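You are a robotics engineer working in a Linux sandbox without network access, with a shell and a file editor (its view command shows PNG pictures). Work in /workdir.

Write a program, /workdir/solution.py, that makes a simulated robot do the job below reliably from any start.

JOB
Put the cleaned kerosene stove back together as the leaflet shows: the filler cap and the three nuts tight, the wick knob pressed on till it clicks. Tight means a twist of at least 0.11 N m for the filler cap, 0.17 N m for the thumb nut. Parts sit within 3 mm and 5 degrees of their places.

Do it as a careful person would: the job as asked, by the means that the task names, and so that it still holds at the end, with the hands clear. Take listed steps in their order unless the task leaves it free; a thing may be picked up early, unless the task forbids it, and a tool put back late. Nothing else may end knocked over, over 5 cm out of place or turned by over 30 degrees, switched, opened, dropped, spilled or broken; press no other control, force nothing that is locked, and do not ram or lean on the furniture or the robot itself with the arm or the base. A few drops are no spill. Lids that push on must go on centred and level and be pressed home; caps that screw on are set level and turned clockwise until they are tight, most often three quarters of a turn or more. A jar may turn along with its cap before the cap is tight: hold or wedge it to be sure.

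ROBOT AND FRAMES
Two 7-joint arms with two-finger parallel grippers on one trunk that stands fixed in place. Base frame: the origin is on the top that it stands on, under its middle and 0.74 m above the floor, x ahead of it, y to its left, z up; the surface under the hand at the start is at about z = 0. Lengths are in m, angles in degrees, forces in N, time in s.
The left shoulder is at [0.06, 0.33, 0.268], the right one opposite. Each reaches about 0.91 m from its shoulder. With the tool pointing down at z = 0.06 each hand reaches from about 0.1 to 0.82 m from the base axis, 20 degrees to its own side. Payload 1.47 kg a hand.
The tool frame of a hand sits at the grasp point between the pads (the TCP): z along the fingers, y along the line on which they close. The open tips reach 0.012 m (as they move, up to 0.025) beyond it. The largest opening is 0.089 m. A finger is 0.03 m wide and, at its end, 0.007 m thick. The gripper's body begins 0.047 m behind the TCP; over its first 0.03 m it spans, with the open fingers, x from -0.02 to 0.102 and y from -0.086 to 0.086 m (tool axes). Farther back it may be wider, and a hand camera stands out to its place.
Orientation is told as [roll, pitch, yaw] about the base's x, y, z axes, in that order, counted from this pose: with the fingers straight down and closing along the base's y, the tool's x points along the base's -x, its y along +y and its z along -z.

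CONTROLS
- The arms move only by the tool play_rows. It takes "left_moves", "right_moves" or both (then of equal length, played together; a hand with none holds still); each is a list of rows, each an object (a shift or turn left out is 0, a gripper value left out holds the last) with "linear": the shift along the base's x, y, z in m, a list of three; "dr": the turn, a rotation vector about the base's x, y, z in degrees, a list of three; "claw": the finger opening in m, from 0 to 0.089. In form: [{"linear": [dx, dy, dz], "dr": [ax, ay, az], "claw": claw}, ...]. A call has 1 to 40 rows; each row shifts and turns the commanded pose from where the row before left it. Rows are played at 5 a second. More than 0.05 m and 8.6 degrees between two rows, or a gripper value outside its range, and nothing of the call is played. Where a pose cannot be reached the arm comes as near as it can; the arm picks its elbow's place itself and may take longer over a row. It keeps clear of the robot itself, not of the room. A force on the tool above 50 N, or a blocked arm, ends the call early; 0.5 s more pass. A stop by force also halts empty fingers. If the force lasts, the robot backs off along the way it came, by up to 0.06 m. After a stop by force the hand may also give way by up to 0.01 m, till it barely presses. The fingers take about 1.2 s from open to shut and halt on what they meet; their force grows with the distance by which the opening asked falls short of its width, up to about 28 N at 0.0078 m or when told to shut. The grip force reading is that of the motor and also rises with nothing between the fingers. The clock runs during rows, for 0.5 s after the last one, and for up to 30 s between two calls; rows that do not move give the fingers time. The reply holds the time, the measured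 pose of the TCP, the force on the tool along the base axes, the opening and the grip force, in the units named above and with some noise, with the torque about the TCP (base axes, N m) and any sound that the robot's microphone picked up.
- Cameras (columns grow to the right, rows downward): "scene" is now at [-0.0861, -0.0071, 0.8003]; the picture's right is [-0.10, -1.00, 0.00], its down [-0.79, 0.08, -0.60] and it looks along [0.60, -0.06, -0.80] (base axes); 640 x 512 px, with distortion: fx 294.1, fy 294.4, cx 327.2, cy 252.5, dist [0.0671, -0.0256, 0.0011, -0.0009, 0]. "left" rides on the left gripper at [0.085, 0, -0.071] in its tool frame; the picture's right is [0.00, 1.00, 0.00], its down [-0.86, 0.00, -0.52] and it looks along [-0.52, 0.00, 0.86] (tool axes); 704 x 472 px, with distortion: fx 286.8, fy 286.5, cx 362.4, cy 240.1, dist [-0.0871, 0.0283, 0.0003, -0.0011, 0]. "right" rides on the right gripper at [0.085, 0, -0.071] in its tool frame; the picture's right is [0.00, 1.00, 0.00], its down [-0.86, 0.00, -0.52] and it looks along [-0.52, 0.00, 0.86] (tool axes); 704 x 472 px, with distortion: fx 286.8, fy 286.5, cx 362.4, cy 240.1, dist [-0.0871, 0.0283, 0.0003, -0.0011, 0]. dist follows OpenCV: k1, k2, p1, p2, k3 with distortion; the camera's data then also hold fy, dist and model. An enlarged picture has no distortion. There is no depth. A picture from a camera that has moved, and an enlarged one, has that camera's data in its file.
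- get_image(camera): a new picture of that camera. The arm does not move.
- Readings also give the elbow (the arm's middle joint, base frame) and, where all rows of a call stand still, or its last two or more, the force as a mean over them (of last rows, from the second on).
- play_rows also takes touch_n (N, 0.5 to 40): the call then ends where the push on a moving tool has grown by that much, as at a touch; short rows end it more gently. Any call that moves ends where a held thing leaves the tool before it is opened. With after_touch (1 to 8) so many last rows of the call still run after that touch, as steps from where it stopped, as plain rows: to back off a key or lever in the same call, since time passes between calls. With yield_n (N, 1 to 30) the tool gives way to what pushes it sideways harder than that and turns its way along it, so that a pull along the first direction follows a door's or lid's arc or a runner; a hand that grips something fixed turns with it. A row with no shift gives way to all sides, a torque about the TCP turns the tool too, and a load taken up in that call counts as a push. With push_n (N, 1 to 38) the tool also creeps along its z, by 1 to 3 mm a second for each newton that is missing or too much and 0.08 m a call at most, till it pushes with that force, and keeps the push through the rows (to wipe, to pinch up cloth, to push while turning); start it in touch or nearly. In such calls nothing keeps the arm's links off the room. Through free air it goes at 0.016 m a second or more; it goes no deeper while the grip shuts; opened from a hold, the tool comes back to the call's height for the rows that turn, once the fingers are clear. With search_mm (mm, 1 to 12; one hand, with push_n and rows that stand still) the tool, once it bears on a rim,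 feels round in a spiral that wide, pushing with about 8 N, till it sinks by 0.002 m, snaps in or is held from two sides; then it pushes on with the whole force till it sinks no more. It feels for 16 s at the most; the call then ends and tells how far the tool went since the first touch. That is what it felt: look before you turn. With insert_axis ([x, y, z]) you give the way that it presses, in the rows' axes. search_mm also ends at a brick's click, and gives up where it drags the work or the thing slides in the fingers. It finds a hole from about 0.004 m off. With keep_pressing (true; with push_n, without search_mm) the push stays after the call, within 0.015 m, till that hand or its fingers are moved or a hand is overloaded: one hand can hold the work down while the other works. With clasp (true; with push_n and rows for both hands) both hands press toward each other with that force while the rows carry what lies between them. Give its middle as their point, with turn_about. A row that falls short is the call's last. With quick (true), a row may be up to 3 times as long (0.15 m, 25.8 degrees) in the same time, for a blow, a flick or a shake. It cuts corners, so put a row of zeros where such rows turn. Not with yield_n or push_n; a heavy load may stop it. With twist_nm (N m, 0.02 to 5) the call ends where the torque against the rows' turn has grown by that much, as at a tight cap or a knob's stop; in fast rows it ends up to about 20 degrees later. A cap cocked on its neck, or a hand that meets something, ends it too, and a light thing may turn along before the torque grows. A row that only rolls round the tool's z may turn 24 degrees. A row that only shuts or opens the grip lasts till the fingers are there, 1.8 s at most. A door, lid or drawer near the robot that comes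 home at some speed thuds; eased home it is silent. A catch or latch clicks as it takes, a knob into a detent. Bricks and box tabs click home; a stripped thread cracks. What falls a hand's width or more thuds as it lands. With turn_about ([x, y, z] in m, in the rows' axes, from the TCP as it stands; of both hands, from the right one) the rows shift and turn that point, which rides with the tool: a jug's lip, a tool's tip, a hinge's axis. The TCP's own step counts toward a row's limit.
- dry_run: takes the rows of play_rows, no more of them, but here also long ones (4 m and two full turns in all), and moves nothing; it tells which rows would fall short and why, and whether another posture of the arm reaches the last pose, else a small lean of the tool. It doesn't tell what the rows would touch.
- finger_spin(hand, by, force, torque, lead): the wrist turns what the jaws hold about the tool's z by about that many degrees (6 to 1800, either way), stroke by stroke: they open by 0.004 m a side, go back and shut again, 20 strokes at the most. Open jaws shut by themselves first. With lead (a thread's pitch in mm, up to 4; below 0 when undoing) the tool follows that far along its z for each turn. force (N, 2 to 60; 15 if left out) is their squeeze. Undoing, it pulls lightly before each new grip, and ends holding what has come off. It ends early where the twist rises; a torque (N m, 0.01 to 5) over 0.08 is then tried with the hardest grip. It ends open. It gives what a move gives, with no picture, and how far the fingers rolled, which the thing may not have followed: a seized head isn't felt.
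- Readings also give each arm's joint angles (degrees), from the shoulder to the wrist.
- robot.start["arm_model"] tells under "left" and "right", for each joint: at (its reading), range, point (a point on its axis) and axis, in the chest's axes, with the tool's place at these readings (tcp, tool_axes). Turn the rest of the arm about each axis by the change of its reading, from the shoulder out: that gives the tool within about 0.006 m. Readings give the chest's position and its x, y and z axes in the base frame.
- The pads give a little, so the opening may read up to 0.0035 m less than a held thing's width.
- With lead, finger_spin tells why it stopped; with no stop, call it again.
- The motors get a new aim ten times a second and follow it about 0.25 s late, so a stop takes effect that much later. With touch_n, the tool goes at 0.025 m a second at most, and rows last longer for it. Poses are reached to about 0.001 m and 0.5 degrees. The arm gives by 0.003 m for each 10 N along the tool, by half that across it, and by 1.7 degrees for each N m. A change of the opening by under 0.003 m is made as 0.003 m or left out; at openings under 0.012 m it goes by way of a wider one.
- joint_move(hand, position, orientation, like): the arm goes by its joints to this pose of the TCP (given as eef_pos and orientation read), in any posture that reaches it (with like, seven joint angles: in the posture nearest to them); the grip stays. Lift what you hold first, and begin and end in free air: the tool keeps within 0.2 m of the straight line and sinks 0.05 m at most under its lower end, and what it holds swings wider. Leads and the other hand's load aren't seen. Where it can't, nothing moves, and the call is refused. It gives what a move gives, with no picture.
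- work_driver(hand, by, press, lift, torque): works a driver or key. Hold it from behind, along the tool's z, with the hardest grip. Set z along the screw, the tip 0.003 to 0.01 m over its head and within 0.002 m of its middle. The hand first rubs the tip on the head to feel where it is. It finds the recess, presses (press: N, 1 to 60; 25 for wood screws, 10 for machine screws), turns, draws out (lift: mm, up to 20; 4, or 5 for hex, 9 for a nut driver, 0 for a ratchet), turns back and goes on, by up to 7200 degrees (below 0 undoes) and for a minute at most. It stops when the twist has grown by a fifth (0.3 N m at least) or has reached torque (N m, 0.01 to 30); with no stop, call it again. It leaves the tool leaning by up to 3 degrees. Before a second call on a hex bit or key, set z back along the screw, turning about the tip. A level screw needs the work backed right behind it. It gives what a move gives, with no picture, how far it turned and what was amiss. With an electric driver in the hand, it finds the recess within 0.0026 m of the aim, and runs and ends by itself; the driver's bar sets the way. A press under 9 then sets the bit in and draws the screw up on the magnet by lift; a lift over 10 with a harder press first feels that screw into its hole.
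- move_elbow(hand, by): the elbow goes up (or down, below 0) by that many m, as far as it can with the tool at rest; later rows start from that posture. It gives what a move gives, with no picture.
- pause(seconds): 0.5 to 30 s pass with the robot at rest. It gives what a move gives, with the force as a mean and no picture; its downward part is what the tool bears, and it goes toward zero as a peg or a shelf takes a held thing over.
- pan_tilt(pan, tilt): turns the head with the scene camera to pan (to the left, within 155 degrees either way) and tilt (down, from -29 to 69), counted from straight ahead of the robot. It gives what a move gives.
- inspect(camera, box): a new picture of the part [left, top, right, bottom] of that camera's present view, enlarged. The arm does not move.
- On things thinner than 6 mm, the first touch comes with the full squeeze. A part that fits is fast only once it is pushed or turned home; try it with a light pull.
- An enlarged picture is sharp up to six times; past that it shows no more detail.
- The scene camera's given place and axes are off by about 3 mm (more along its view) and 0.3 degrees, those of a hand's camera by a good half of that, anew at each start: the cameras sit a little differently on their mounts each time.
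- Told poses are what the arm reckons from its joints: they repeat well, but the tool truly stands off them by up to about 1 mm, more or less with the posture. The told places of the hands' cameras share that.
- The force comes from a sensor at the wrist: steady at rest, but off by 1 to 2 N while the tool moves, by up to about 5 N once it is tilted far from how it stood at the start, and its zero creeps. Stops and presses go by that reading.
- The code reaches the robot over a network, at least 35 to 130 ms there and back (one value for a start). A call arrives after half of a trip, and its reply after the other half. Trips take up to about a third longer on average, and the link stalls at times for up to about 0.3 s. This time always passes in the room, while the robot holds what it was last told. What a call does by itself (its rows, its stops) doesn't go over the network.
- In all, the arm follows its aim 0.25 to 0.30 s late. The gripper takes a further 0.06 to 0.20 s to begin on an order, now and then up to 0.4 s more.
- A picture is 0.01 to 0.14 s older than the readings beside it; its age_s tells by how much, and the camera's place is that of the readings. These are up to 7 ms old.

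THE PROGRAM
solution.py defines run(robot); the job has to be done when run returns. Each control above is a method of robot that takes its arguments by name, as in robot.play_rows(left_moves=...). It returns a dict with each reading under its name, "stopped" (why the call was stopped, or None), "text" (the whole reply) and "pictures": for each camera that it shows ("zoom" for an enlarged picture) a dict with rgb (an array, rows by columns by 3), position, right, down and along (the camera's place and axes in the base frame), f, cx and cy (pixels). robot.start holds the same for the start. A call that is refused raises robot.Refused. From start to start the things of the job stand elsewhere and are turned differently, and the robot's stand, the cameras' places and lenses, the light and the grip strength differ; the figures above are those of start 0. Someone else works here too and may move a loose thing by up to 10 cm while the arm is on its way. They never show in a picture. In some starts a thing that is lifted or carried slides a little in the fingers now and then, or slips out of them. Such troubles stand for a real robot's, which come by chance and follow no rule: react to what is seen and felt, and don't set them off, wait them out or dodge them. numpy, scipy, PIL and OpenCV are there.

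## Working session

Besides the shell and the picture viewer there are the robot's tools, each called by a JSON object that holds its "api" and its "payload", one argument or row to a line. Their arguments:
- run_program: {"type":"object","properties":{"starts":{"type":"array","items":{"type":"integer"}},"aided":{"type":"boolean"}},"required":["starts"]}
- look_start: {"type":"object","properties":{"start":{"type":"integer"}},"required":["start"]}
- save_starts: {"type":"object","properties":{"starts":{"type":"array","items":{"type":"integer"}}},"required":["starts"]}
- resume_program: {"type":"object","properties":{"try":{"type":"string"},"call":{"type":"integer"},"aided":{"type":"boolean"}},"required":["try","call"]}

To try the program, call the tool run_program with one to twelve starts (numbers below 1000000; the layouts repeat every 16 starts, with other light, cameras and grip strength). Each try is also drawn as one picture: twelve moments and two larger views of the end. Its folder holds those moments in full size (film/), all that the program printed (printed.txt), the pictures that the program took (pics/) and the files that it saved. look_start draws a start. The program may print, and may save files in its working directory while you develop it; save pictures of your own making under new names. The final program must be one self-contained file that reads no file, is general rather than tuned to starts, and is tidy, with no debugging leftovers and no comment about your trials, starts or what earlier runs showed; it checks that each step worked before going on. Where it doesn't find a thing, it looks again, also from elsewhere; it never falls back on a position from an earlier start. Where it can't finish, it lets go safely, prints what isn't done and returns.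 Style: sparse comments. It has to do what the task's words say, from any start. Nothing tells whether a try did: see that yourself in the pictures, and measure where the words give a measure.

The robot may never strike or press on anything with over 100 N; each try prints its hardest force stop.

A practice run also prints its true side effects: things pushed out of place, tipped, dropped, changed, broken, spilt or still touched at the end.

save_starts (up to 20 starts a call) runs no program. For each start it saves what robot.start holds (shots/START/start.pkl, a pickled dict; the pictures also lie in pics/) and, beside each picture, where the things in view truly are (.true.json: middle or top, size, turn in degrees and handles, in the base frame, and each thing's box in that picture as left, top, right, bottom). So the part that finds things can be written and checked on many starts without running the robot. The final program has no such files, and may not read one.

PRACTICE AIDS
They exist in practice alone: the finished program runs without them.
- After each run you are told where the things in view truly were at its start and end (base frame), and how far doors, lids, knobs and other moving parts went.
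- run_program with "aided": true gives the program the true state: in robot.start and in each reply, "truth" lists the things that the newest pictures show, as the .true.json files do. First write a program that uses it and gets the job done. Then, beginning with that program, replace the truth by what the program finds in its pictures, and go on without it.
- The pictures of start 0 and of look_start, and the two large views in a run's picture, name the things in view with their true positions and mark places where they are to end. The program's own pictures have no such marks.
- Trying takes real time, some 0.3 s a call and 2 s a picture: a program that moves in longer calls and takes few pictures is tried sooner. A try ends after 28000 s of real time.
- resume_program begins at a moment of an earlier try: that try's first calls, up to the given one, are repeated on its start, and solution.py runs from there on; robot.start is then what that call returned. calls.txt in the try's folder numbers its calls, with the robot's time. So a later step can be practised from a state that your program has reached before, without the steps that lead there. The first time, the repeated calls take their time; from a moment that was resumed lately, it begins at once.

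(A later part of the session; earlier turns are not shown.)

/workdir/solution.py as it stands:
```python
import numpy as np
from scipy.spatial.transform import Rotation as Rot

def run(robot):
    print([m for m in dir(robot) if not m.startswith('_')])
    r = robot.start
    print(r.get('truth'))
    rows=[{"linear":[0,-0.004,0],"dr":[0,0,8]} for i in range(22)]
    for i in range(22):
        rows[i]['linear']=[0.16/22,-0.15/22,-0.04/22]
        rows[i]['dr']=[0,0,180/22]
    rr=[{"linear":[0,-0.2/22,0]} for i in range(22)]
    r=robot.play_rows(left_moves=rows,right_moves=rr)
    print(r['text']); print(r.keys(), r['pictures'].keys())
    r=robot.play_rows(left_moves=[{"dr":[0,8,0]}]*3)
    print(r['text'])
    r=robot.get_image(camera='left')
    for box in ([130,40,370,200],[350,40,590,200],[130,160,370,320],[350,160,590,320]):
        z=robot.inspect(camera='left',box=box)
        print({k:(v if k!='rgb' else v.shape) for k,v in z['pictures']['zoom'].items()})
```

View /workdir/runs/002_start0/film.png

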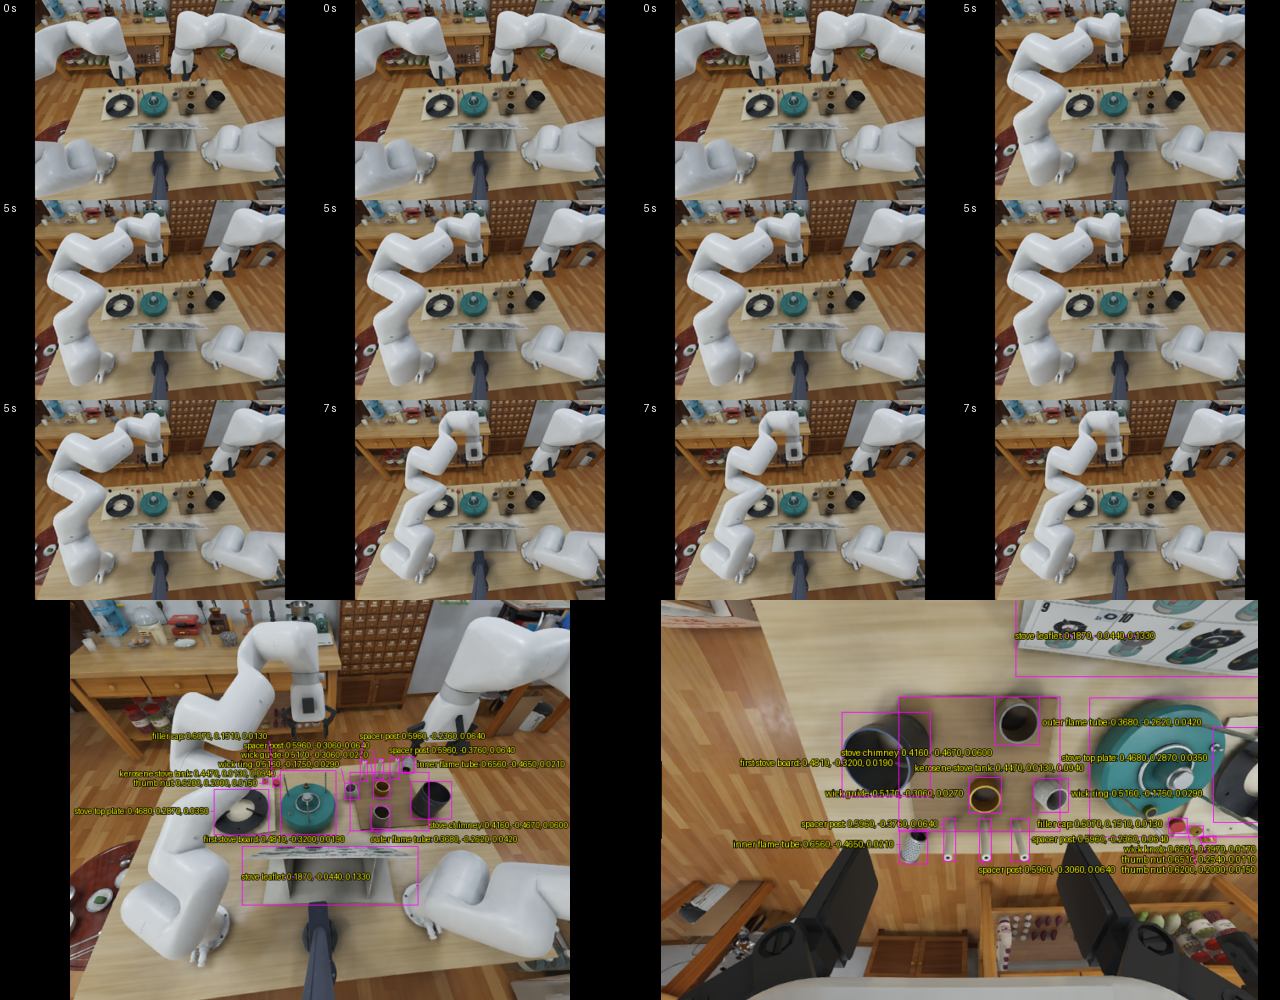

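View /workdir/runs/002_start0/pics/004_left.png

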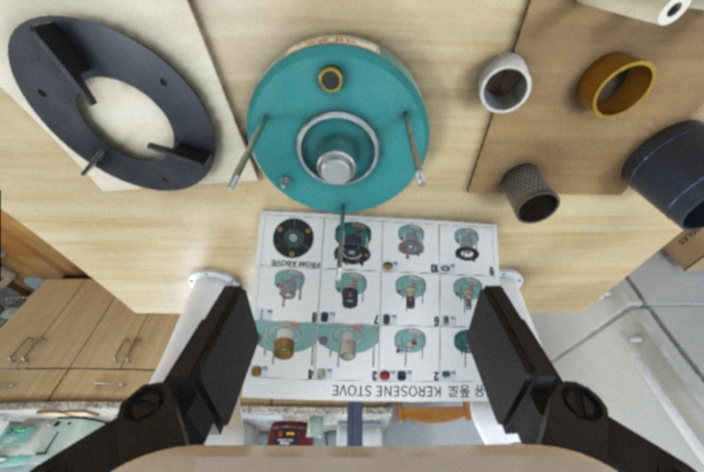

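```bash
mkdir -p /workdir/dev; cd /workdir; cat > dev/base.py <<'EOF'
import numpy as np
from scipy.spatial.transform import Rotation as Rot
R0 = np.diag([-1.0, 1.0, -1.0])
class Rig:
    def __init__(s, robot):
        s.robot=robot; s.r=dict(robot.start)
    def call(s,name,**k):
        r=getattr(s.robot,name)(**k)
        s.r.update(r); s.last=r
        return r
    def pose(s,h):
        return np.array(s.r[h+'_eef_pos']), Rot.from_euler('xyz',s.r[h+'_orientation'],degrees=True).as_matrix()@R0
    def move(s,h,p=None,rpy=None,claw=None,dr=None,step=0.04,**k):
        p0,Rm=s.pose(h)
        d=np.zeros(3) if p is None else np.array(p)-p0
        if dr is None:
            dr=np.zeros(3) if rpy is None else Rot.from_matrix(Rot.from_euler('xyz',rpy,degrees=True).as_matrix()@R0@Rm.T).as_rotvec(degrees=True)
        dr=np.array(dr,float)
        n=int(max(1,np.ceil(np.linalg.norm(d)/step),np.ceil(np.linalg.norm(dr)/8.4)))
        rows=[{'linear':list(d/n),'dr':list(dr/n)} for _ in range(n)]
        if claw is not None: rows[0]['claw']=claw
        for i in range(0,n,40):
            r=s.call('play_rows',**{h+'_moves':rows[i:i+40]},**k)
        ex=[l for l in r['text'].split('\n') if not l.startswith(('left_','right_','chest','head','time_s'))]
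        print(h,r['time_s'],r[h+'_eef_pos'],r[h+'_orientation'],'F',r[h+'_wrist_force'],'T',r[h+'_torque'],'w',r[h+'_gripper_width'],r['stopped'],ex)
        return r
    def zoom_at(s,h,P,half):
        pic=s.call('get_image',camera=h)['pictures'][h]
        return pic
def proj(pic,P):
    import cv2
    Rm=np.array([pic['right'],pic['down'],pic['along']])
    q=(np.atleast_2d(P)-pic['position'])@Rm.T
    K=np.array([[pic['f'],0,pic['cx']],[0,pic.get('fy',pic['f']),pic['cy']],[0,0,1]])
    return cv2.projectPoints(q,np.zeros(3),np.zeros(3),K,np.array(pic.get('dist',np.zeros(5)),float))[0].reshape(-1,2)
EOF
cat dev/base.py > solution.py; cat >> solution.py <<'EOF'
def run(robot):
    g=Rig(robot)
    g.move('right',[0.36,-0.45,0.38])
    g.move('left',[0.42,0.0,0.33],dr=[0,0,180])
    g.move('left',[0.40,-0.04,0.33],rpy=[0,-22,180])
    g.call('get_image',camera='left')
    for j in range(3):
      for i in range(4):
        x=352+(i-1.5)*82; y=190+j*70
        g.call('inspect',camera='left',box=[int(x-60),int(y-42),int(x+60),int(y+42)])
EOF
```

```text
(no output)
```

{"api": "run_program", "payload": {
  "starts": [0]
}}

```text
start 0: the program ran to its end; ended at 10 s after 16 calls; force stops 0; side effects: none; picture: runs/003_start0/film.png
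truly, at the start (base frame, m): kerosene stove tank middle [0.447, 0.013, 0.094], turned 91.0 degrees; wick ring middle [0.516, -0.175, 0.029], turned -52.0 degrees; wick guide middle [0.517, -0.306, 0.027], turned -169.0 degrees; inner flame tube middle [0.656, -0.465, 0.021], turned 67.0 degrees; outer flame tube middle [0.368, -0.262, 0.042], turned -98.0 degrees; stove chimney middle [0.416, -0.467, 0.06], turned 104.0 degrees; stove top plate middle [0.468, 0.287, 0.035], turned 94.0 degrees; spacer post middle [0.596, -0.376, 0.064], turned 90.0 degrees; spacer post middle [0.596, -0.306, 0.064], turned 90.0 degrees; spacer post middle [0.596, -0.236, 0.064], turned 90.0 degrees; filler cap middle [0.607, 0.151, 0.013], turned 114.0 degrees; wick knob middle [0.632, 0.397, 0.017], turned 152.0 degrees; thumb nut middle [0.651, 0.254, 0.011], turned -132.0 degrees; thumb nut middle [0.562, 0.436, 0.009], turned 122.0 degrees; thumb nut middle [0.62, 0.2, 0.015], turned 91.0 degrees; stove leaflet middle [0.187, -0.044, 0.133], turned 85.0 degrees
truly, at the end (base frame, m): kerosene stove tank middle [0.447, 0.013, 0.094], turned 91.0 degrees; wick ring middle [0.516, -0.175, 0.029], turned -52.0 degrees; wick guide middle [0.517, -0.306, 0.027], turned -169.0 degrees; inner flame tube middle [0.656, -0.465, 0.021], turned 67.0 degrees; outer flame tube middle [0.368, -0.262, 0.042], turned -98.0 degrees; stove chimney middle [0.416, -0.467, 0.06], turned 104.0 degrees; stove top plate middle [0.468, 0.287, 0.035], turned 94.0 degrees; spacer post middle [0.596, -0.376, 0.064], turned 90.0 degrees; spacer post middle [0.596, -0.306, 0.064], turned 90.0 degrees; spacer post middle [0.596, -0.236, 0.064], turned 90.0 degrees; filler cap middle [0.607, 0.151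, 0.013], turned 114.0 degrees; wick knob middle [0.632, 0.397, 0.017], turned 152.0 degrees; thumb nut middle [0.651, 0.254, 0.011], turned -132.0 degrees; thumb nut middle [0.562, 0.436, 0.009], turned 122.0 degrees; thumb nut middle [0.62, 0.2, 0.015], turned 91.0 degrees; stove leaflet middle [0.187, -0.044, 0.133], turned 85.0 degrees
right 3.0 [0.3602, -0.4484, 0.3797] [0.0, 0.0, 0.0] F [0.1, 0.1, -0.1] T [-0.02, 0.0, 0.0] w 0.0888 None ["right joints allow a turn about the tool's z of: [360.0, -50.0]"]
left 8.0 [0.4208, -0.0008, 0.3297] [0.0, -0.2, -179.8] F [0.0, 0.3, -0.2] T [-0.04, 0.0, -0.01] w 0.0888 None ["left joints allow a turn about the tool's z of: [210.0, -130.0]"]
left 9.2 [0.3996, -0.0401, 0.3303] [0.0, -21.7, 179.8] F [-0.1, -0.9, 0.2] T [0.13, -0.02, -0.05] w 0.0888 None ["left joints allow a turn about the tool's z of: [220.0, -140.0]"]
```

```bash
cd /workdir; ls runs/003_start0/pics; python3 -c "
from PIL import Image
import glob
fs=sorted(glob.glob('runs/003_start0/pics/*zoom.png'))
Image.open(sorted(glob.glob('runs/003_start0/pics/*left.png'))[-1]).rotate(180).save('pics/a.png')
ims=[Image.open(f).rotate(180) for f in fs][::-1]
print(ims[0].size)
W,H=480,336
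m=Image.new('RGB',(W*4,H*3))
for k,im in enumerate(ims): m.paste(im.resize((W,H)),((k%4)*W,(k//4)*H))
m.save('pics/b.png')
"
```

```text
000_left.json
000_left.png
000_right.json
000_right.png
000_scene.json
000_scene.png
005_left.json
005_left.png
006_zoom.json
006_zoom.png
007_zoom.json
007_zoom.png
008_zoom.json
008_zoom.png
009_zoom.json
009_zoom.png
010_zoom.json
010_zoom.png
011_zoom.json
011_zoom.png
012_zoom.json
012_zoom.png
013_zoom.json
013_zoom.png
014_zoom.json
014_zoom.png
015_zoom.json
015_zoom.png
016_zoom.json
016_zoom.png
017_zoom.json
017_zoom.png
(704, 474)
```

View /workdir/pics/b.png

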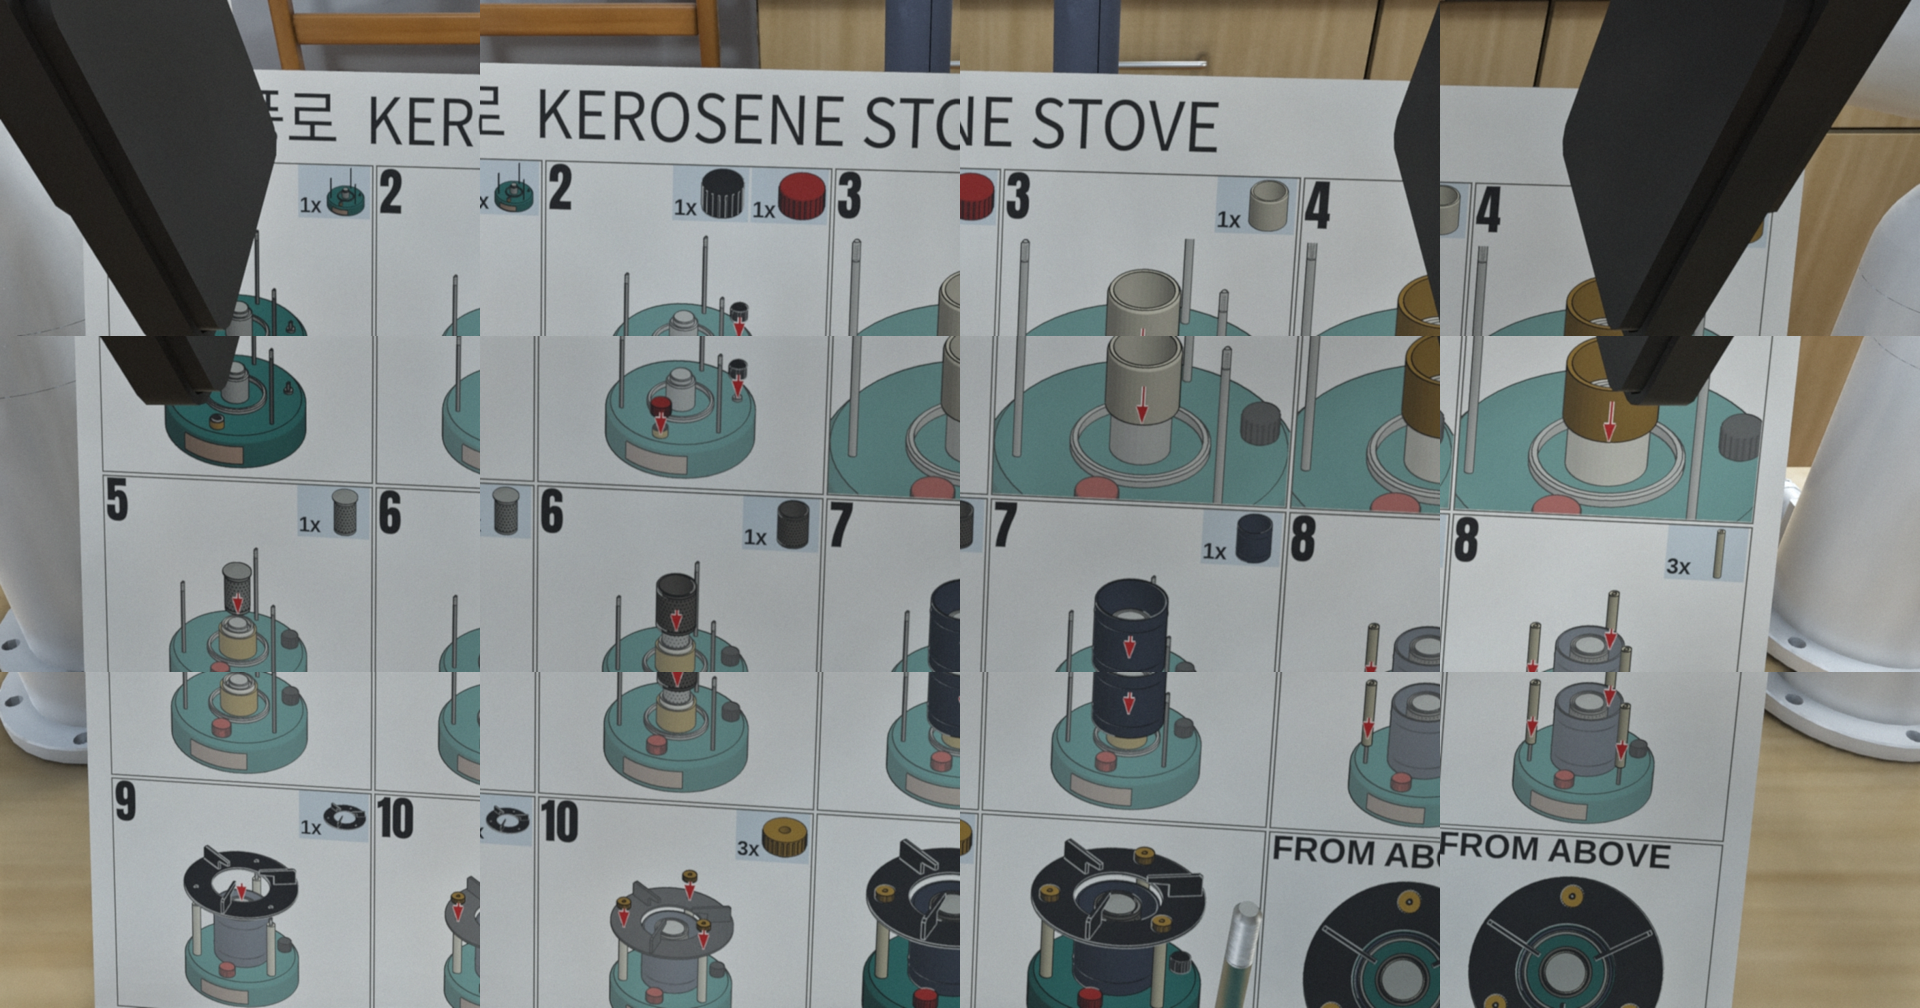

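```bash
cd /workdir; cat > dev/truth.py <<'EOF'
import json,glob
def truth(s):
    out=[]
    for c in ('scene','left','right'):
        for t in json.load(open(f'/workdir/shots/{s}/pics/000_{c}.true.json'))['things']:
            if not any(o['name']==t['name'] and o['centre']==t['centre'] for o in out): out.append(t)
    return out
EOF
python3 -c "
import sys; sys.path.insert(0,'dev')
from truth import truth
ab={'kerosene stove tank':'TK','wick ring':'wr','wick guide':'wg','inner flame tube':'in','outer flame tube':'out','stove chimney':'ch','stove top plate':'pl','spacer post':'po','filler cap':'cap','wick knob':'kn','thumb nut':'nut','stove leaflet':'lf','first stove board':'B1','second stove board':'B2'}
for s in range(16):
    T=truth(s); T.sort(key=lambda t:list(ab).index(t['name']) if t['name'] in ab else 99)
    print(s,' '.join(f\"{ab.get(t['name'],t['name'])}({t['centre'][0]*1000:.0f},{t['centre'][1]*1000:.0f}\"+(f\",z{t['centre'][2]*1000:.0f},t{t['tilt']}\" if t['tilt'] or t['name']=='stove top plate' else '')+(f\",y{t['yaw']:.0f}\" if t['name'] in('kerosene stove tank',) else '')+')' for t in T if t['name']!='spacer post'))
"
```

```text
0 TK(447,13,y91) wr(516,-175,z29,t16) wg(517,-306) in(656,-465,z21,t87) out(368,-262) ch(416,-467,z60,t8) pl(468,287,z35,t0) cap(607,151,z13,t21) kn(632,397) nut(651,254,z11,t41) nut(562,436,z9,t17) nut(620,200) lf(187,-44)
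1 TK(549,40,y98) wr(618,-389) wg(537,-140) in(611,-265) out(435,-198) ch(413,-384,z58,t6) pl(521,447,z25,t0) cap(556,213,z13,t22) kn(418,270) nut(685,216,z11,t49) nut(622,259) nut(698,433,z10,t39) lf(202,34)
2 TK(543,68,y90) wr(676,-408,z27,t12) wg(515,-256) in(413,-235) out(413,-127,z39,t11) ch(440,-391,z60,t8) pl(493,329,z35,t0) cap(664,227) kn(673,453) nut(654,331) nut(700,354,z10,t39) nut(673,396) lf(241,152)
3 TK(540,36,y-83) wr(590,-395,z29,t17) wg(512,-144) in(670,-417,z22,t87) out(424,-171) ch(439,-401,z58,t6) pl(468,423,z31,t5) cap(699,209) kn(688,450) nut(693,366,z10,t39) nut(619,233) nut(434,270) B1(550,-254)
4 TK(509,71,y81) wr(636,-334) wg(582,-116) in(566,-211) out(454,-120) ch(470,-345) pl(493,421,z35,t0) cap(494,274,z13,t19) kn(676,523) nut(649,282) nut(658,407) nut(650,458) lf(216,24)
5 TK(531,-84,y6) wr(477,-485) wg(636,-500,z24,t9) in(539,-261) out(355,-299) ch(349,-452,z59,t7) pl(417,323,z30,t5) cap(509,125) kn(640,354) nut(406,179) nut(600,236) nut(562,105,z9,t17) lf(177,31)
6 TK(608,14,y-10) wr(630,-459) wg(525,-193) in(594,-312) out(433,-268) ch(480,-445) pl(510,392,z25,t0) cap(590,208) kn(677,414) nut(653,247) nut(666,318) nut(670,357) lf(259,28)
7 TK(528,46,y83) wr(695,-376) wg(615,-177) in(603,-268) out(491,-231) ch(466,-348) pl(476,331,z35,t8) cap(641,224) kn(646,443) nut(701,211,z10,t41) nut(655,342) nut(672,401) lf(228,160)
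8 TK(486,70,y101) wr(553,-250) wg(544,-134) in(633,-337,z43,t2) out(370,-129) ch(442,-328) pl(466,408,z35,t0) cap(606,282) kn(625,508) nut(612,339) nut(508,254) nut(546,543,z11,t51) lf(188,-20)
9 TK(521,112,y-102) wr(543,-290) wg(591,-79,z25,t13) in(464,-89) out(419,-171) ch(403,-330,z58,t6) pl(513,393,z35,t0) cap(663,280) kn(663,506) nut(665,337) nut(665,393) nut(665,449) B2(543,393)
10 TK(532,15,y-83) wr(653,-412) wg(555,-171) in(537,-325) out(442,-310) ch(469,-440) pl(482,367,z31,t4) cap(504,191) kn(651,402) nut(595,171) nut(677,242,z11,t50) nut(679,325,z11,t43) B2(529,291)
11 TK(631,19,y-82) wr(627,-408,z29,t17) wg(592,-187) in(628,-322) out(419,-218) ch(445,-395,z59,t7) pl(520,345,z35,t0) cap(546,200,z13,t21) kn(700,428,z14,t31) nut(672,289) nut(536,488,z9,t16) nut(629,489,z9,t16) lf(229,26)
12 TK(621,-73,y105) wr(671,-472) wg(566,-486) in(623,-352) out(398,-379,z40,t12) ch(422,-497,z58,t6) pl(538,250,z35,t0) cap(686,109,z13,t22) kn(601,408,z13,t86) nut(691,197) nut(606,107,z10,t39) nut(689,309) B2(568,251)
13 TK(513,-64,y103) wr(668,-469) wg(424,-330) in(528,-320) out(412,-253) ch(502,-514,z60,t8) pl(520,245,z35,t0) cap(681,327) kn(678,275) nut(672,189) nut(459,101,z9,t17) nut(571,388,z10,t41) B2(550,245)
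14 TK(573,-66,y-174) wr(567,-530,z28,t13) wg(568,-262) in(548,-352) out(462,-261) ch(426,-482) pl(462,370,z30,t5) cap(652,157) kn(670,383) nut(687,211,z10,t42) nut(663,270) nut(667,326) lf(229,-106)
15 TK(502,-63,y84) wr(572,-506,z29,t16) wg(543,-242) in(491,-536,z21,t87) out(438,-251) ch(418,-398) pl(520,319,z25,t0) cap(545,106,z13,t21) kn(671,380) nut(627,103,z9,t15) nut(686,171) nut(692,323) lf(234,25)
```

{"api": "save_starts", "payload": {
  "starts": [16,17,18,19,28,35]
}}

```text
shots/16: start.pkl, pics/000_scene.true.json, pics/000_right.true.json, pics/000_left.true.json
shots/17: start.pkl, pics/000_scene.true.json, pics/000_right.true.json, pics/000_left.true.json
shots/18: start.pkl, pics/000_scene.true.json, pics/000_right.true.json, pics/000_left.true.json
shots/19: start.pkl, pics/000_scene.true.json, pics/000_right.true.json, pics/000_left.true.json
shots/28: start.pkl, pics/000_scene.true.json, pics/000_right.true.json, pics/000_left.true.json
shots/35: start.pkl, pics/000_scene.true.json, pics/000_right.true.json, pics/000_left.true.json
```

```bash
cd /workdir; python3 -c "
import sys,pickle; sys.path.insert(0,'dev')
from truth import truth
ab={'kerosene stove tank':'TK','wick ring':'wr','wick guide':'wg','inner flame tube':'in','outer flame tube':'out','stove chimney':'ch','stove top plate':'pl','spacer post':'po','filler cap':'cap','wick knob':'kn','thumb nut':'nut','stove leaflet':'lf','first stove board':'B1','second stove board':'B2'}
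for s in [16,17,18,19,28,35]:
    T=truth(s); T.sort(key=lambda t:list(ab).index(t['name']) if t['name'] in ab else 99)
    print(s,' '.join(f\"{ab.get(t['name'],t['name'])}({t['centre'][0]*1000:.0f},{t['centre'][1]*1000:.0f}\"+(f\",z{t['centre'][2]*1000:.0f},t{t['tilt']}\" if t['tilt'] or t['name']=='stove top plate' else '')+(f\",y{t['yaw']:.0f}\" if t['name'] in('kerosene stove tank',) else '')+')' for t in T if t['name']!='spacer post'))
for s in list(range(20)):
    d=pickle.load(open(f'shots/{s}/start.pkl','rb'))
    print(s,d['left_eef_pos'],d['right_eef_pos'],d['head pan, tilt'],d['pictures']['scene']['position'],d['pictures']['left']['f'],d['pictures']['left']['rgb'].shape)
"
python3 -c "
from PIL import Image
m=Image.new('RGB',(4*480,4*270))
for s in range(16):
    im=Image.open(f'/workdir/shots/{s}/pics/000_scene.png').crop((160,150,520,352)).resize((480,270),Image.LANCZOS)
    m.paste(im,((s%4)*480,(s//4)*270))
m.save('/workdir/pics/a.png')
"
```

```text
16 TK(447,13,y91) wr(516,-176,z29,t16) wg(517,-307) in(656,-465,z21,t87) out(368,-262) ch(416,-467,z60,t8) pl(468,286,z35,t0) cap(607,150,z13,t21) kn(633,396) nut(651,254,z11,t41) nut(562,436,z9,t17) nut(620,200) B1(481,-320)
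17 TK(549,40,y98) wr(618,-389) wg(537,-140) in(611,-265) out(435,-198) ch(413,-384,z58,t6) pl(521,447,z25,t0) cap(556,213,z13,t22) kn(418,270) nut(685,216,z11,t49) nut(622,259) nut(698,433,z10,t39) B2(545,357)
18 TK(543,68,y90) wr(676,-408,z27,t12) wg(515,-256) in(413,-235) out(413,-127,z39,t11) ch(440,-391,z60,t8) pl(493,329,z35,t0) cap(664,227) kn(673,453) nut(654,331) nut(700,354,z10,t39) nut(673,396) lf(241,152)
19 TK(540,36,y-83) wr(590,-395,z29,t17) wg(512,-144) in(670,-417,z22,t87) out(424,-171) ch(439,-401,z58,t6) pl(468,423,z31,t5) cap(699,209) kn(688,450) nut(693,366,z10,t39) nut(619,233) nut(434,270) lf(215,10)
28 TK(621,-73,y105) wr(671,-472) wg(566,-486) in(623,-352) out(398,-379,z40,t12) ch(422,-497,z58,t6) pl(538,250,z35,t0) cap(686,109,z13,t22) kn(601,408,z13,t86) nut(691,197) nut(606,107,z10,t39) nut(689,309)
35 TK(540,36,y-83) wr(590,-395,z29,t17) wg(512,-144) in(670,-417,z22,t87) out(424,-171) ch(439,-401,z58,t6) pl(468,423,z31,t5) cap(699,209) kn(688,450) nut(693,366,z10,t39) nut(619,233) nut(434,270) lf(215,10)
0 [0.3681, 0.1334, 0.3647] [0.3662, -0.1384, 0.3742] [-5.5, 52.9] [-0.0861 -0.0071  0.8003] 286.8 (472, 704, 3)
1 [0.4286, 0.2445, 0.3391] [0.3817, -0.0875, 0.3473] [2.2, 51.3] [-0.0843  0.0029  0.8023] 286.8 (472, 704, 3)
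2 [0.3191, 0.6356, 0.3737] [0.3783, -0.1012, 0.3412] [-1.9, 50.1] [-0.0831 -0.0025  0.804 ] 286.8 (472, 704, 3)
3 [0.3901, 0.248, 0.3335] [0.4362, -0.1559, 0.2677] [1.9, 50.2] [-0.0833  0.0025  0.8039] 286.8 (472, 704, 3)
4 [0.4126, 0.2094, 0.3195] [0.381, -0.0876, 0.3411] [3.1, 50.3] [-0.0834  0.0041  0.8037] 286.8 (472, 704, 3)
5 [0.3797, 0.0962, 0.3746] [0.4154, -0.204, 0.3176] [-5.0, 51.8] [-0.085  -0.0066  0.8017] 286.8 (472, 704, 3)
6 [0.4262, 0.1809, 0.2817] [0.3764, -0.1087, 0.314] [-1.2, 48.9] [-0.082  -0.0016  0.8056] 286.8 (472, 704, 3)
7 [0.4183, 0.7017, 0.3305] [0.3762, -0.1089, 0.3599] [7.3, 44.9] [-0.0793  0.0104  0.8113] 286.8 (472, 704, 3)
8 [0.3333, 0.2056, 0.3608] [0.3665, -0.1375, 0.3713] [6.8, 52.3] [-0.0857  0.0089  0.801 ] 286.8 (472, 704, 3)
9 [0.4224, 0.3277, 0.2725] [0.4603, -0.0482, 0.3589] [-1.1, 50.7] [-0.0837 -0.0014  0.8032] 286.8 (472, 704, 3)
10 [0.4296, 0.1726, 0.2772] [0.3552, -0.6004, 0.3895] [0.4, 54.2] [-8.700e-02  5.000e-04  7.986e-01] 286.8 (472, 704, 3)
11 [0.423, 0.1882, 0.3078] [0.3652, -0.5887, 0.3213] [-1.4, 48.7] [-0.0818 -0.0019  0.8059] 286.8 (472, 704, 3)
12 [0.438, 0.1491, 0.2756] [0.4129, -0.2085, 0.2858] [-5.1, 41.7] [-0.0765 -0.0074  0.8158] 286.8 (472, 704, 3)
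13 [0.4287, 0.1741, 0.2759] [0.3294, -0.626, 0.3333] [-3.9, 48.2] [-0.0815 -0.0053  0.8066] 286.8 (472, 704, 3)
14 [0.4223, 0.1891, 0.3152] [0.3637, -0.1442, 0.313] [-0.7, 50.0] [-8.300e-02 -8.000e-04  8.041e-01] 286.8 (472, 704, 3)
15 [0.3829, 0.0816, 0.3733] [0.333, -0.2069, 0.3718] [-0.3, 40.7] [-7.540e-02 -3.000e-04  8.173e-01] 286.8 (472, 704, 3)
16 [0.3665, 0.138, 0.3181] [0.4243, -0.186, 0.3106] [-5.5, 52.7] [-0.0859 -0.0071  0.8005] 286.8 (472, 704, 3)
17 [0.4349, 0.2626, 0.3218] [0.3747, -0.5783, 0.3602] [0.5, 58.5] [-9.160e-02  6.000e-04  7.934e-01] 286.8 (472, 704, 3)
18 [0.3432, 0.1888, 0.3708] [0.3769, -0.1048, 0.3516] [-3.5, 50.7] [-0.0838 -0.0047  0.8032] 286.8 (472, 704, 3)
19 [0.3958, 0.2396, 0.2892] [0.3824, -0.0833, 0.3435] [1.8, 50.3] [-0.0834  0.0024  0.8037] 286.8 (472, 704, 3)
```

View /workdir/pics/a.png

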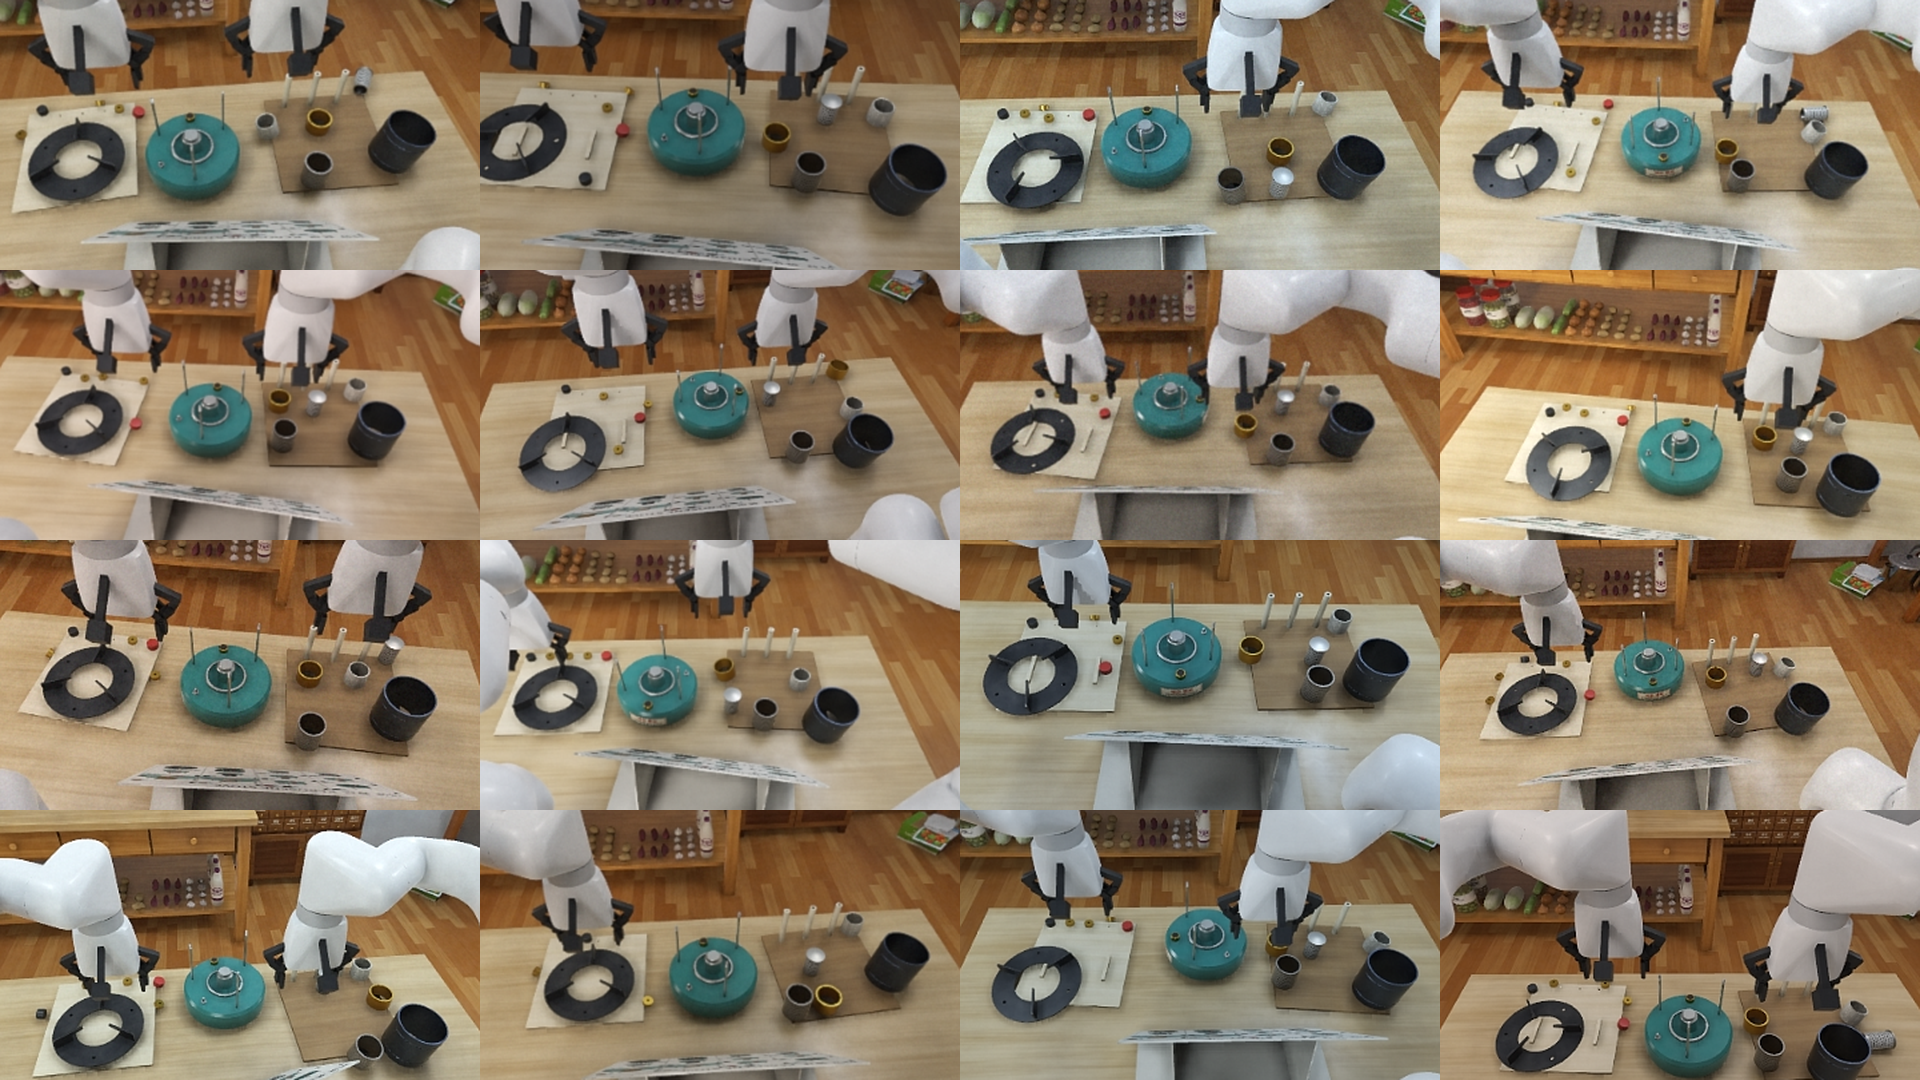

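```bash
cd /workdir; cat >> dev/base.py <<'EOF'
def campic(g,h):
    p,Rm=g.pose(h)
    c=dict(g.robot.start['pictures'][h])
    c['position']=p+Rm@np.array([0.085,0,-0.071])
    c['right']=Rm@np.array([0,1.,0]); c['down']=Rm@np.array([-0.8556,0,-0.5176]); c['along']=Rm@np.array([-0.5176,0,0.8556])
    return c
def zoom(g,h,P,half,tag=''):
    c=campic(g,h)
    u,v=proj(c,np.array(P,float))[0]
    d=np.dot(np.array(P)-c['position'],c['along'])
    hh=max(39,half*c['f']/d); hw=hh*1.49
    u=np.clip(u,hw,704-hw); v=np.clip(v,hh,472-hh)
    z=g.call('inspect',camera=h,box=[int(u-hw),int(v-hh),int(u+hw),int(v+hh)])['pictures']['zoom']
    print('zoom',tag,P,round(z['f']),round(d,3))
    return z
EOF
cat dev/base.py > solution.py; cat >> solution.py <<'EOF'
def run(robot):
    g=Rig(robot)
    g.move('right',[0.42,-0.35,0.2])
    for n,P,hf in (('wr',[.516,-.175,.029],.045),('wg',[.517,-.306,.027],.045),('out',[.368,-.262,.042],.06),('ch',[.416,-.467,.06],.09),('po',[.596,-.306,.064],.08)):
        zoom(g,'right',P,hf,n)
    g.move('right',[0.56,-0.45,0.17])
    zoom(g,'right',[.656,-.465,.021],.05,'in')
    g.move('left',[0.45,0.013,0.26])
    zoom(g,'left',[.447,.013,.06],.13,'tank')
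    zoom(g,'left',[.447,.013,.08],.06,'tank')
    g.move('left',[0.45,0.25,0.26])
    zoom(g,'left',[.468,.287,.035],.13,'plate')
    g.move('left',[0.60,0.2,0.1])
    for P in ([.607,.151,.013],[.651,.254,.011],[.62,.2,.015]): zoom(g,'left',P,.025)
    g.move('left',[0.60,0.4,0.1])
    for P in ([.632,.397,.017],[.562,.436,.009]): zoom(g,'left',P,.025)
    g.call('get_image',camera='left')
    g.move('left',[0.45,0.25,0.26])
    g.move('left',[0.45,0.17,0.2],rpy=[-50,0,0])
    g.call('get_image',camera='left')
    zoom(g,'left',[.447,.013,.08],.06,'tank')
    zoom(g,'left',[.39,.07,.07],.02,'spindle')
    zoom(g,'left',[.525,.013,.07],.02,'neck')
EOF
cat > dev/mont.py <<'EOF'
import sys,glob
from PIL import Image, ImageDraw
def mont(fs,cols,W,out='/workdir/pics/a.png',rot=False):
    ims=[Image.open(f).convert('RGB') for f in fs]
    H=int(W*474/704)
    rows=(len(ims)+cols-1)//cols
    m=Image.new('RGB',(W*cols,H*rows))
    for k,(f,im) in enumerate(zip(fs,ims)):
        if rot: im=im.rotate(180)
        im.thumbnail((W,H),Image.LANCZOS)
        ImageDraw.Draw(im).text((3,3),f.split('/')[-1][:-4],fill=(255,255,0))
        m.paste(im,((k%cols)*W,(k//cols)*H))
    m.save(out)
if __name__=='__main__':
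    run=sorted(glob.glob('/workdir/runs/%s*'%sys.argv[1]))[-1]
    cols,W=int(sys.argv[2]),int(sys.argv[3])
    fs=[]
    for a in sys.argv[4:]:
        if '-' in a:
            lo,hi=map(int,a.split('-')); fs+=[f for f in sorted(glob.glob(run+'/pics/*.png')) if lo<=int(f.split('/')[-1].split('_')[0])<=hi]
        else: fs+=sorted(glob.glob(run+'/pics/%03d_*.png'%int(a)))
    mont(fs,cols,W)
EOF
```

```text
(no output)
```

{"api": "run_program", "payload": {
  "starts": [0]
}}

```text
start 0: the program ran to its end; ended at 21 s after 27 calls; force stops 0; side effects: none; picture: runs/005_start0/film.png
truly, at the start (base frame, m): kerosene stove tank middle [0.447, 0.013, 0.094], turned 91.0 degrees; wick ring middle [0.516, -0.175, 0.029], turned -52.0 degrees; wick guide middle [0.517, -0.306, 0.027], turned -169.0 degrees; inner flame tube middle [0.656, -0.465, 0.021], turned 67.0 degrees; outer flame tube middle [0.368, -0.262, 0.042], turned -98.0 degrees; stove chimney middle [0.416, -0.467, 0.06], turned 104.0 degrees; stove top plate middle [0.468, 0.287, 0.035], turned 94.0 degrees; spacer post middle [0.596, -0.376, 0.064], turned 90.0 degrees; spacer post middle [0.596, -0.306, 0.064], turned 90.0 degrees; spacer post middle [0.596, -0.236, 0.064], turned 90.0 degrees; filler cap middle [0.607, 0.151, 0.013], turned 114.0 degrees; wick knob middle [0.632, 0.397, 0.017], turned 152.0 degrees; thumb nut middle [0.651, 0.254, 0.011], turned -132.0 degrees; thumb nut middle [0.562, 0.436, 0.009], turned 122.0 degrees; thumb nut middle [0.62, 0.2, 0.015], turned 91.0 degrees; stove leaflet middle [0.187, -0.044, 0.133], turned 85.0 degrees
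truly, at the end (base frame, m): kerosene stove tank middle [0.447, 0.013, 0.094], turned 91.0 degrees; wick ring middle [0.516, -0.175, 0.029], turned -52.0 degrees; wick guide middle [0.517, -0.306, 0.027], turned -169.0 degrees; inner flame tube middle [0.656, -0.465, 0.021], turned 67.0 degrees; outer flame tube middle [0.368, -0.262, 0.042], turned -98.0 degrees; stove chimney middle [0.416, -0.467, 0.06], turned 104.0 degrees; stove top plate middle [0.468, 0.287, 0.035], turned 94.0 degrees; spacer post middle [0.596, -0.376, 0.064], turned 90.0 degrees; spacer post middle [0.596, -0.306, 0.064], turned 90.0 degrees; spacer post middle [0.596, -0.236, 0.064], turned 90.0 degrees; filler cap middle [0.607, 0.151, 0.013], turned 114.0 degrees; thumb nut middle [0.651, 0.254, 0.011], turned -132.0 degrees; thumb nut middle [0.562, 0.436, 0.009], turned 122.0 degrees; thumb nut middle [0.62, 0.2, 0.015], turned 91.0 degrees; first stove board middle [0.481, -0.32, 0.019], turned 90.0 degrees; second stove board middle [0.498, 0.289, 0.009], turned 94.0 degrees
right 2.0 [0.4203, -0.3505, 0.1997] [0.1, 0.1, 0.0] F [0.0, 0.1, 0.0] T [-0.02, -0.01, 0.0] w 0.0888 None ["right joints allow a turn about the tool's z of: [360.0, -40.0]"]
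zoom wr [0.516, -0.175, 0.029] 1449 0.301
zoom wg [0.517, -0.306, 0.027] 1565 0.303
zoom out [0.368, -0.262, 0.042] 772 0.213
zoom ch [0.416, -0.467, 0.06] 546 0.222
zoom po [0.596, -0.306, 0.064] 869 0.312
right 4.8 [0.5584, -0.4499, 0.1702] [0.0, -0.1, 0.0] F [0.0, 0.2, 0.0] T [-0.03, 0.0, 0.01] w 0.0888 None ["right joints allow a turn about the tool's z of: [360.0, -20.0]"]
zoom in [0.656, -0.465, 0.021] 1309 0.283
left 7.2 [0.4495, 0.0136, 0.2608] [0.0, 0.0, 0.0] F [0.2, 0.0, 0.1] T [0.0, 0.03, 0.01] w 0.0888 None ["left joints allow a turn about the tool's z of: [30.0, -320.0]"]
zoom tank [0.447, 0.013, 0.06] 468 0.275
zoom tank [0.447, 0.013, 0.08] 987 0.258
left 9.9 [0.4513, 0.2488, 0.26] [0.0, 0.0, 0.0] F [-0.1, -0.1, -0.1] T [0.02, -0.01, 0.0] w 0.0888 None ["left joints allow a turn about the tool's z of: [60.0, -340.0]"]
zoom plate [0.468, 0.287, 0.035] 522 0.306
left 12.6 [0.5999, 0.2005, 0.1] [0.0, 0.0, 0.0] F [-0.1, 0.1, -0.1] T [-0.02, -0.02, 0.01] w 0.0888 None ["left joints allow a turn about the tool's z of: [0.0, -360.0]"]
zoom  [0.607, 0.151, 0.013] 1687 0.183
zoom  [0.651, 0.254, 0.011] 1691 0.207
zoom  [0.62, 0.2, 0.015] 1730 0.188
left 15.2 [0.5993, 0.3991, 0.0987] [0.0, 0.0, 0.0] F [0.0, 0.0, 0.1] T [0.0, 0.0, 0.0] w 0.0888 None ["left joints allow a turn about the tool's z of: [20.0, -360.0]"]
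zoom  [0.632, 0.397, 0.017] 1726 0.192
zoom  [0.562, 0.436, 0.009] 1460 0.162
left 18.5 [0.4507, 0.2512, 0.2597] [0.0, 0.0, 0.0] F [0.0, 0.0, -0.2] T [0.01, 0.0, 0.0] w 0.0888 None ["left joints allow a turn about the tool's z of: [60.0, -340.0]"]
left 21.1 [0.45, 0.1709, 0.2005] [-49.9, 0.0, -0.1] F [-0.1, 0.2, -1.0] T [-0.14, -0.01, 0.02] w 0.0888 None ["left joints allow a turn about the tool's z of: [50.0, -360.0]"]
zoom tank [0.447, 0.013, 0.08] 1044 0.273
zoom spindle [0.39, 0.07, 0.07] 1613 0.212
zoom neck [0.525, 0.013, 0.07] 1730 0.319
```

```bash
cd /workdir; ls runs/005_start0/pics/*.png | xargs -n1 basename | tr '\n' ' '; python3 dev/mont.py 005 3 640 1-14; cp pics/a.png pics/b.png; python3 dev/mont.py 005 3 640 15-30
```

```text
000_left.png 000_right.png 000_scene.png 002_zoom.png 003_zoom.png 004_zoom.png 005_zoom.png 006_zoom.png 008_zoom.png 011_zoom.png 012_zoom.png 014_zoom.png 017_zoom.png 018_zoom.png 019_zoom.png 021_zoom.png 022_zoom.png 023_left.png 027_left.png 028_zoom.png 029_zoom.png 030_zoom.png 
```

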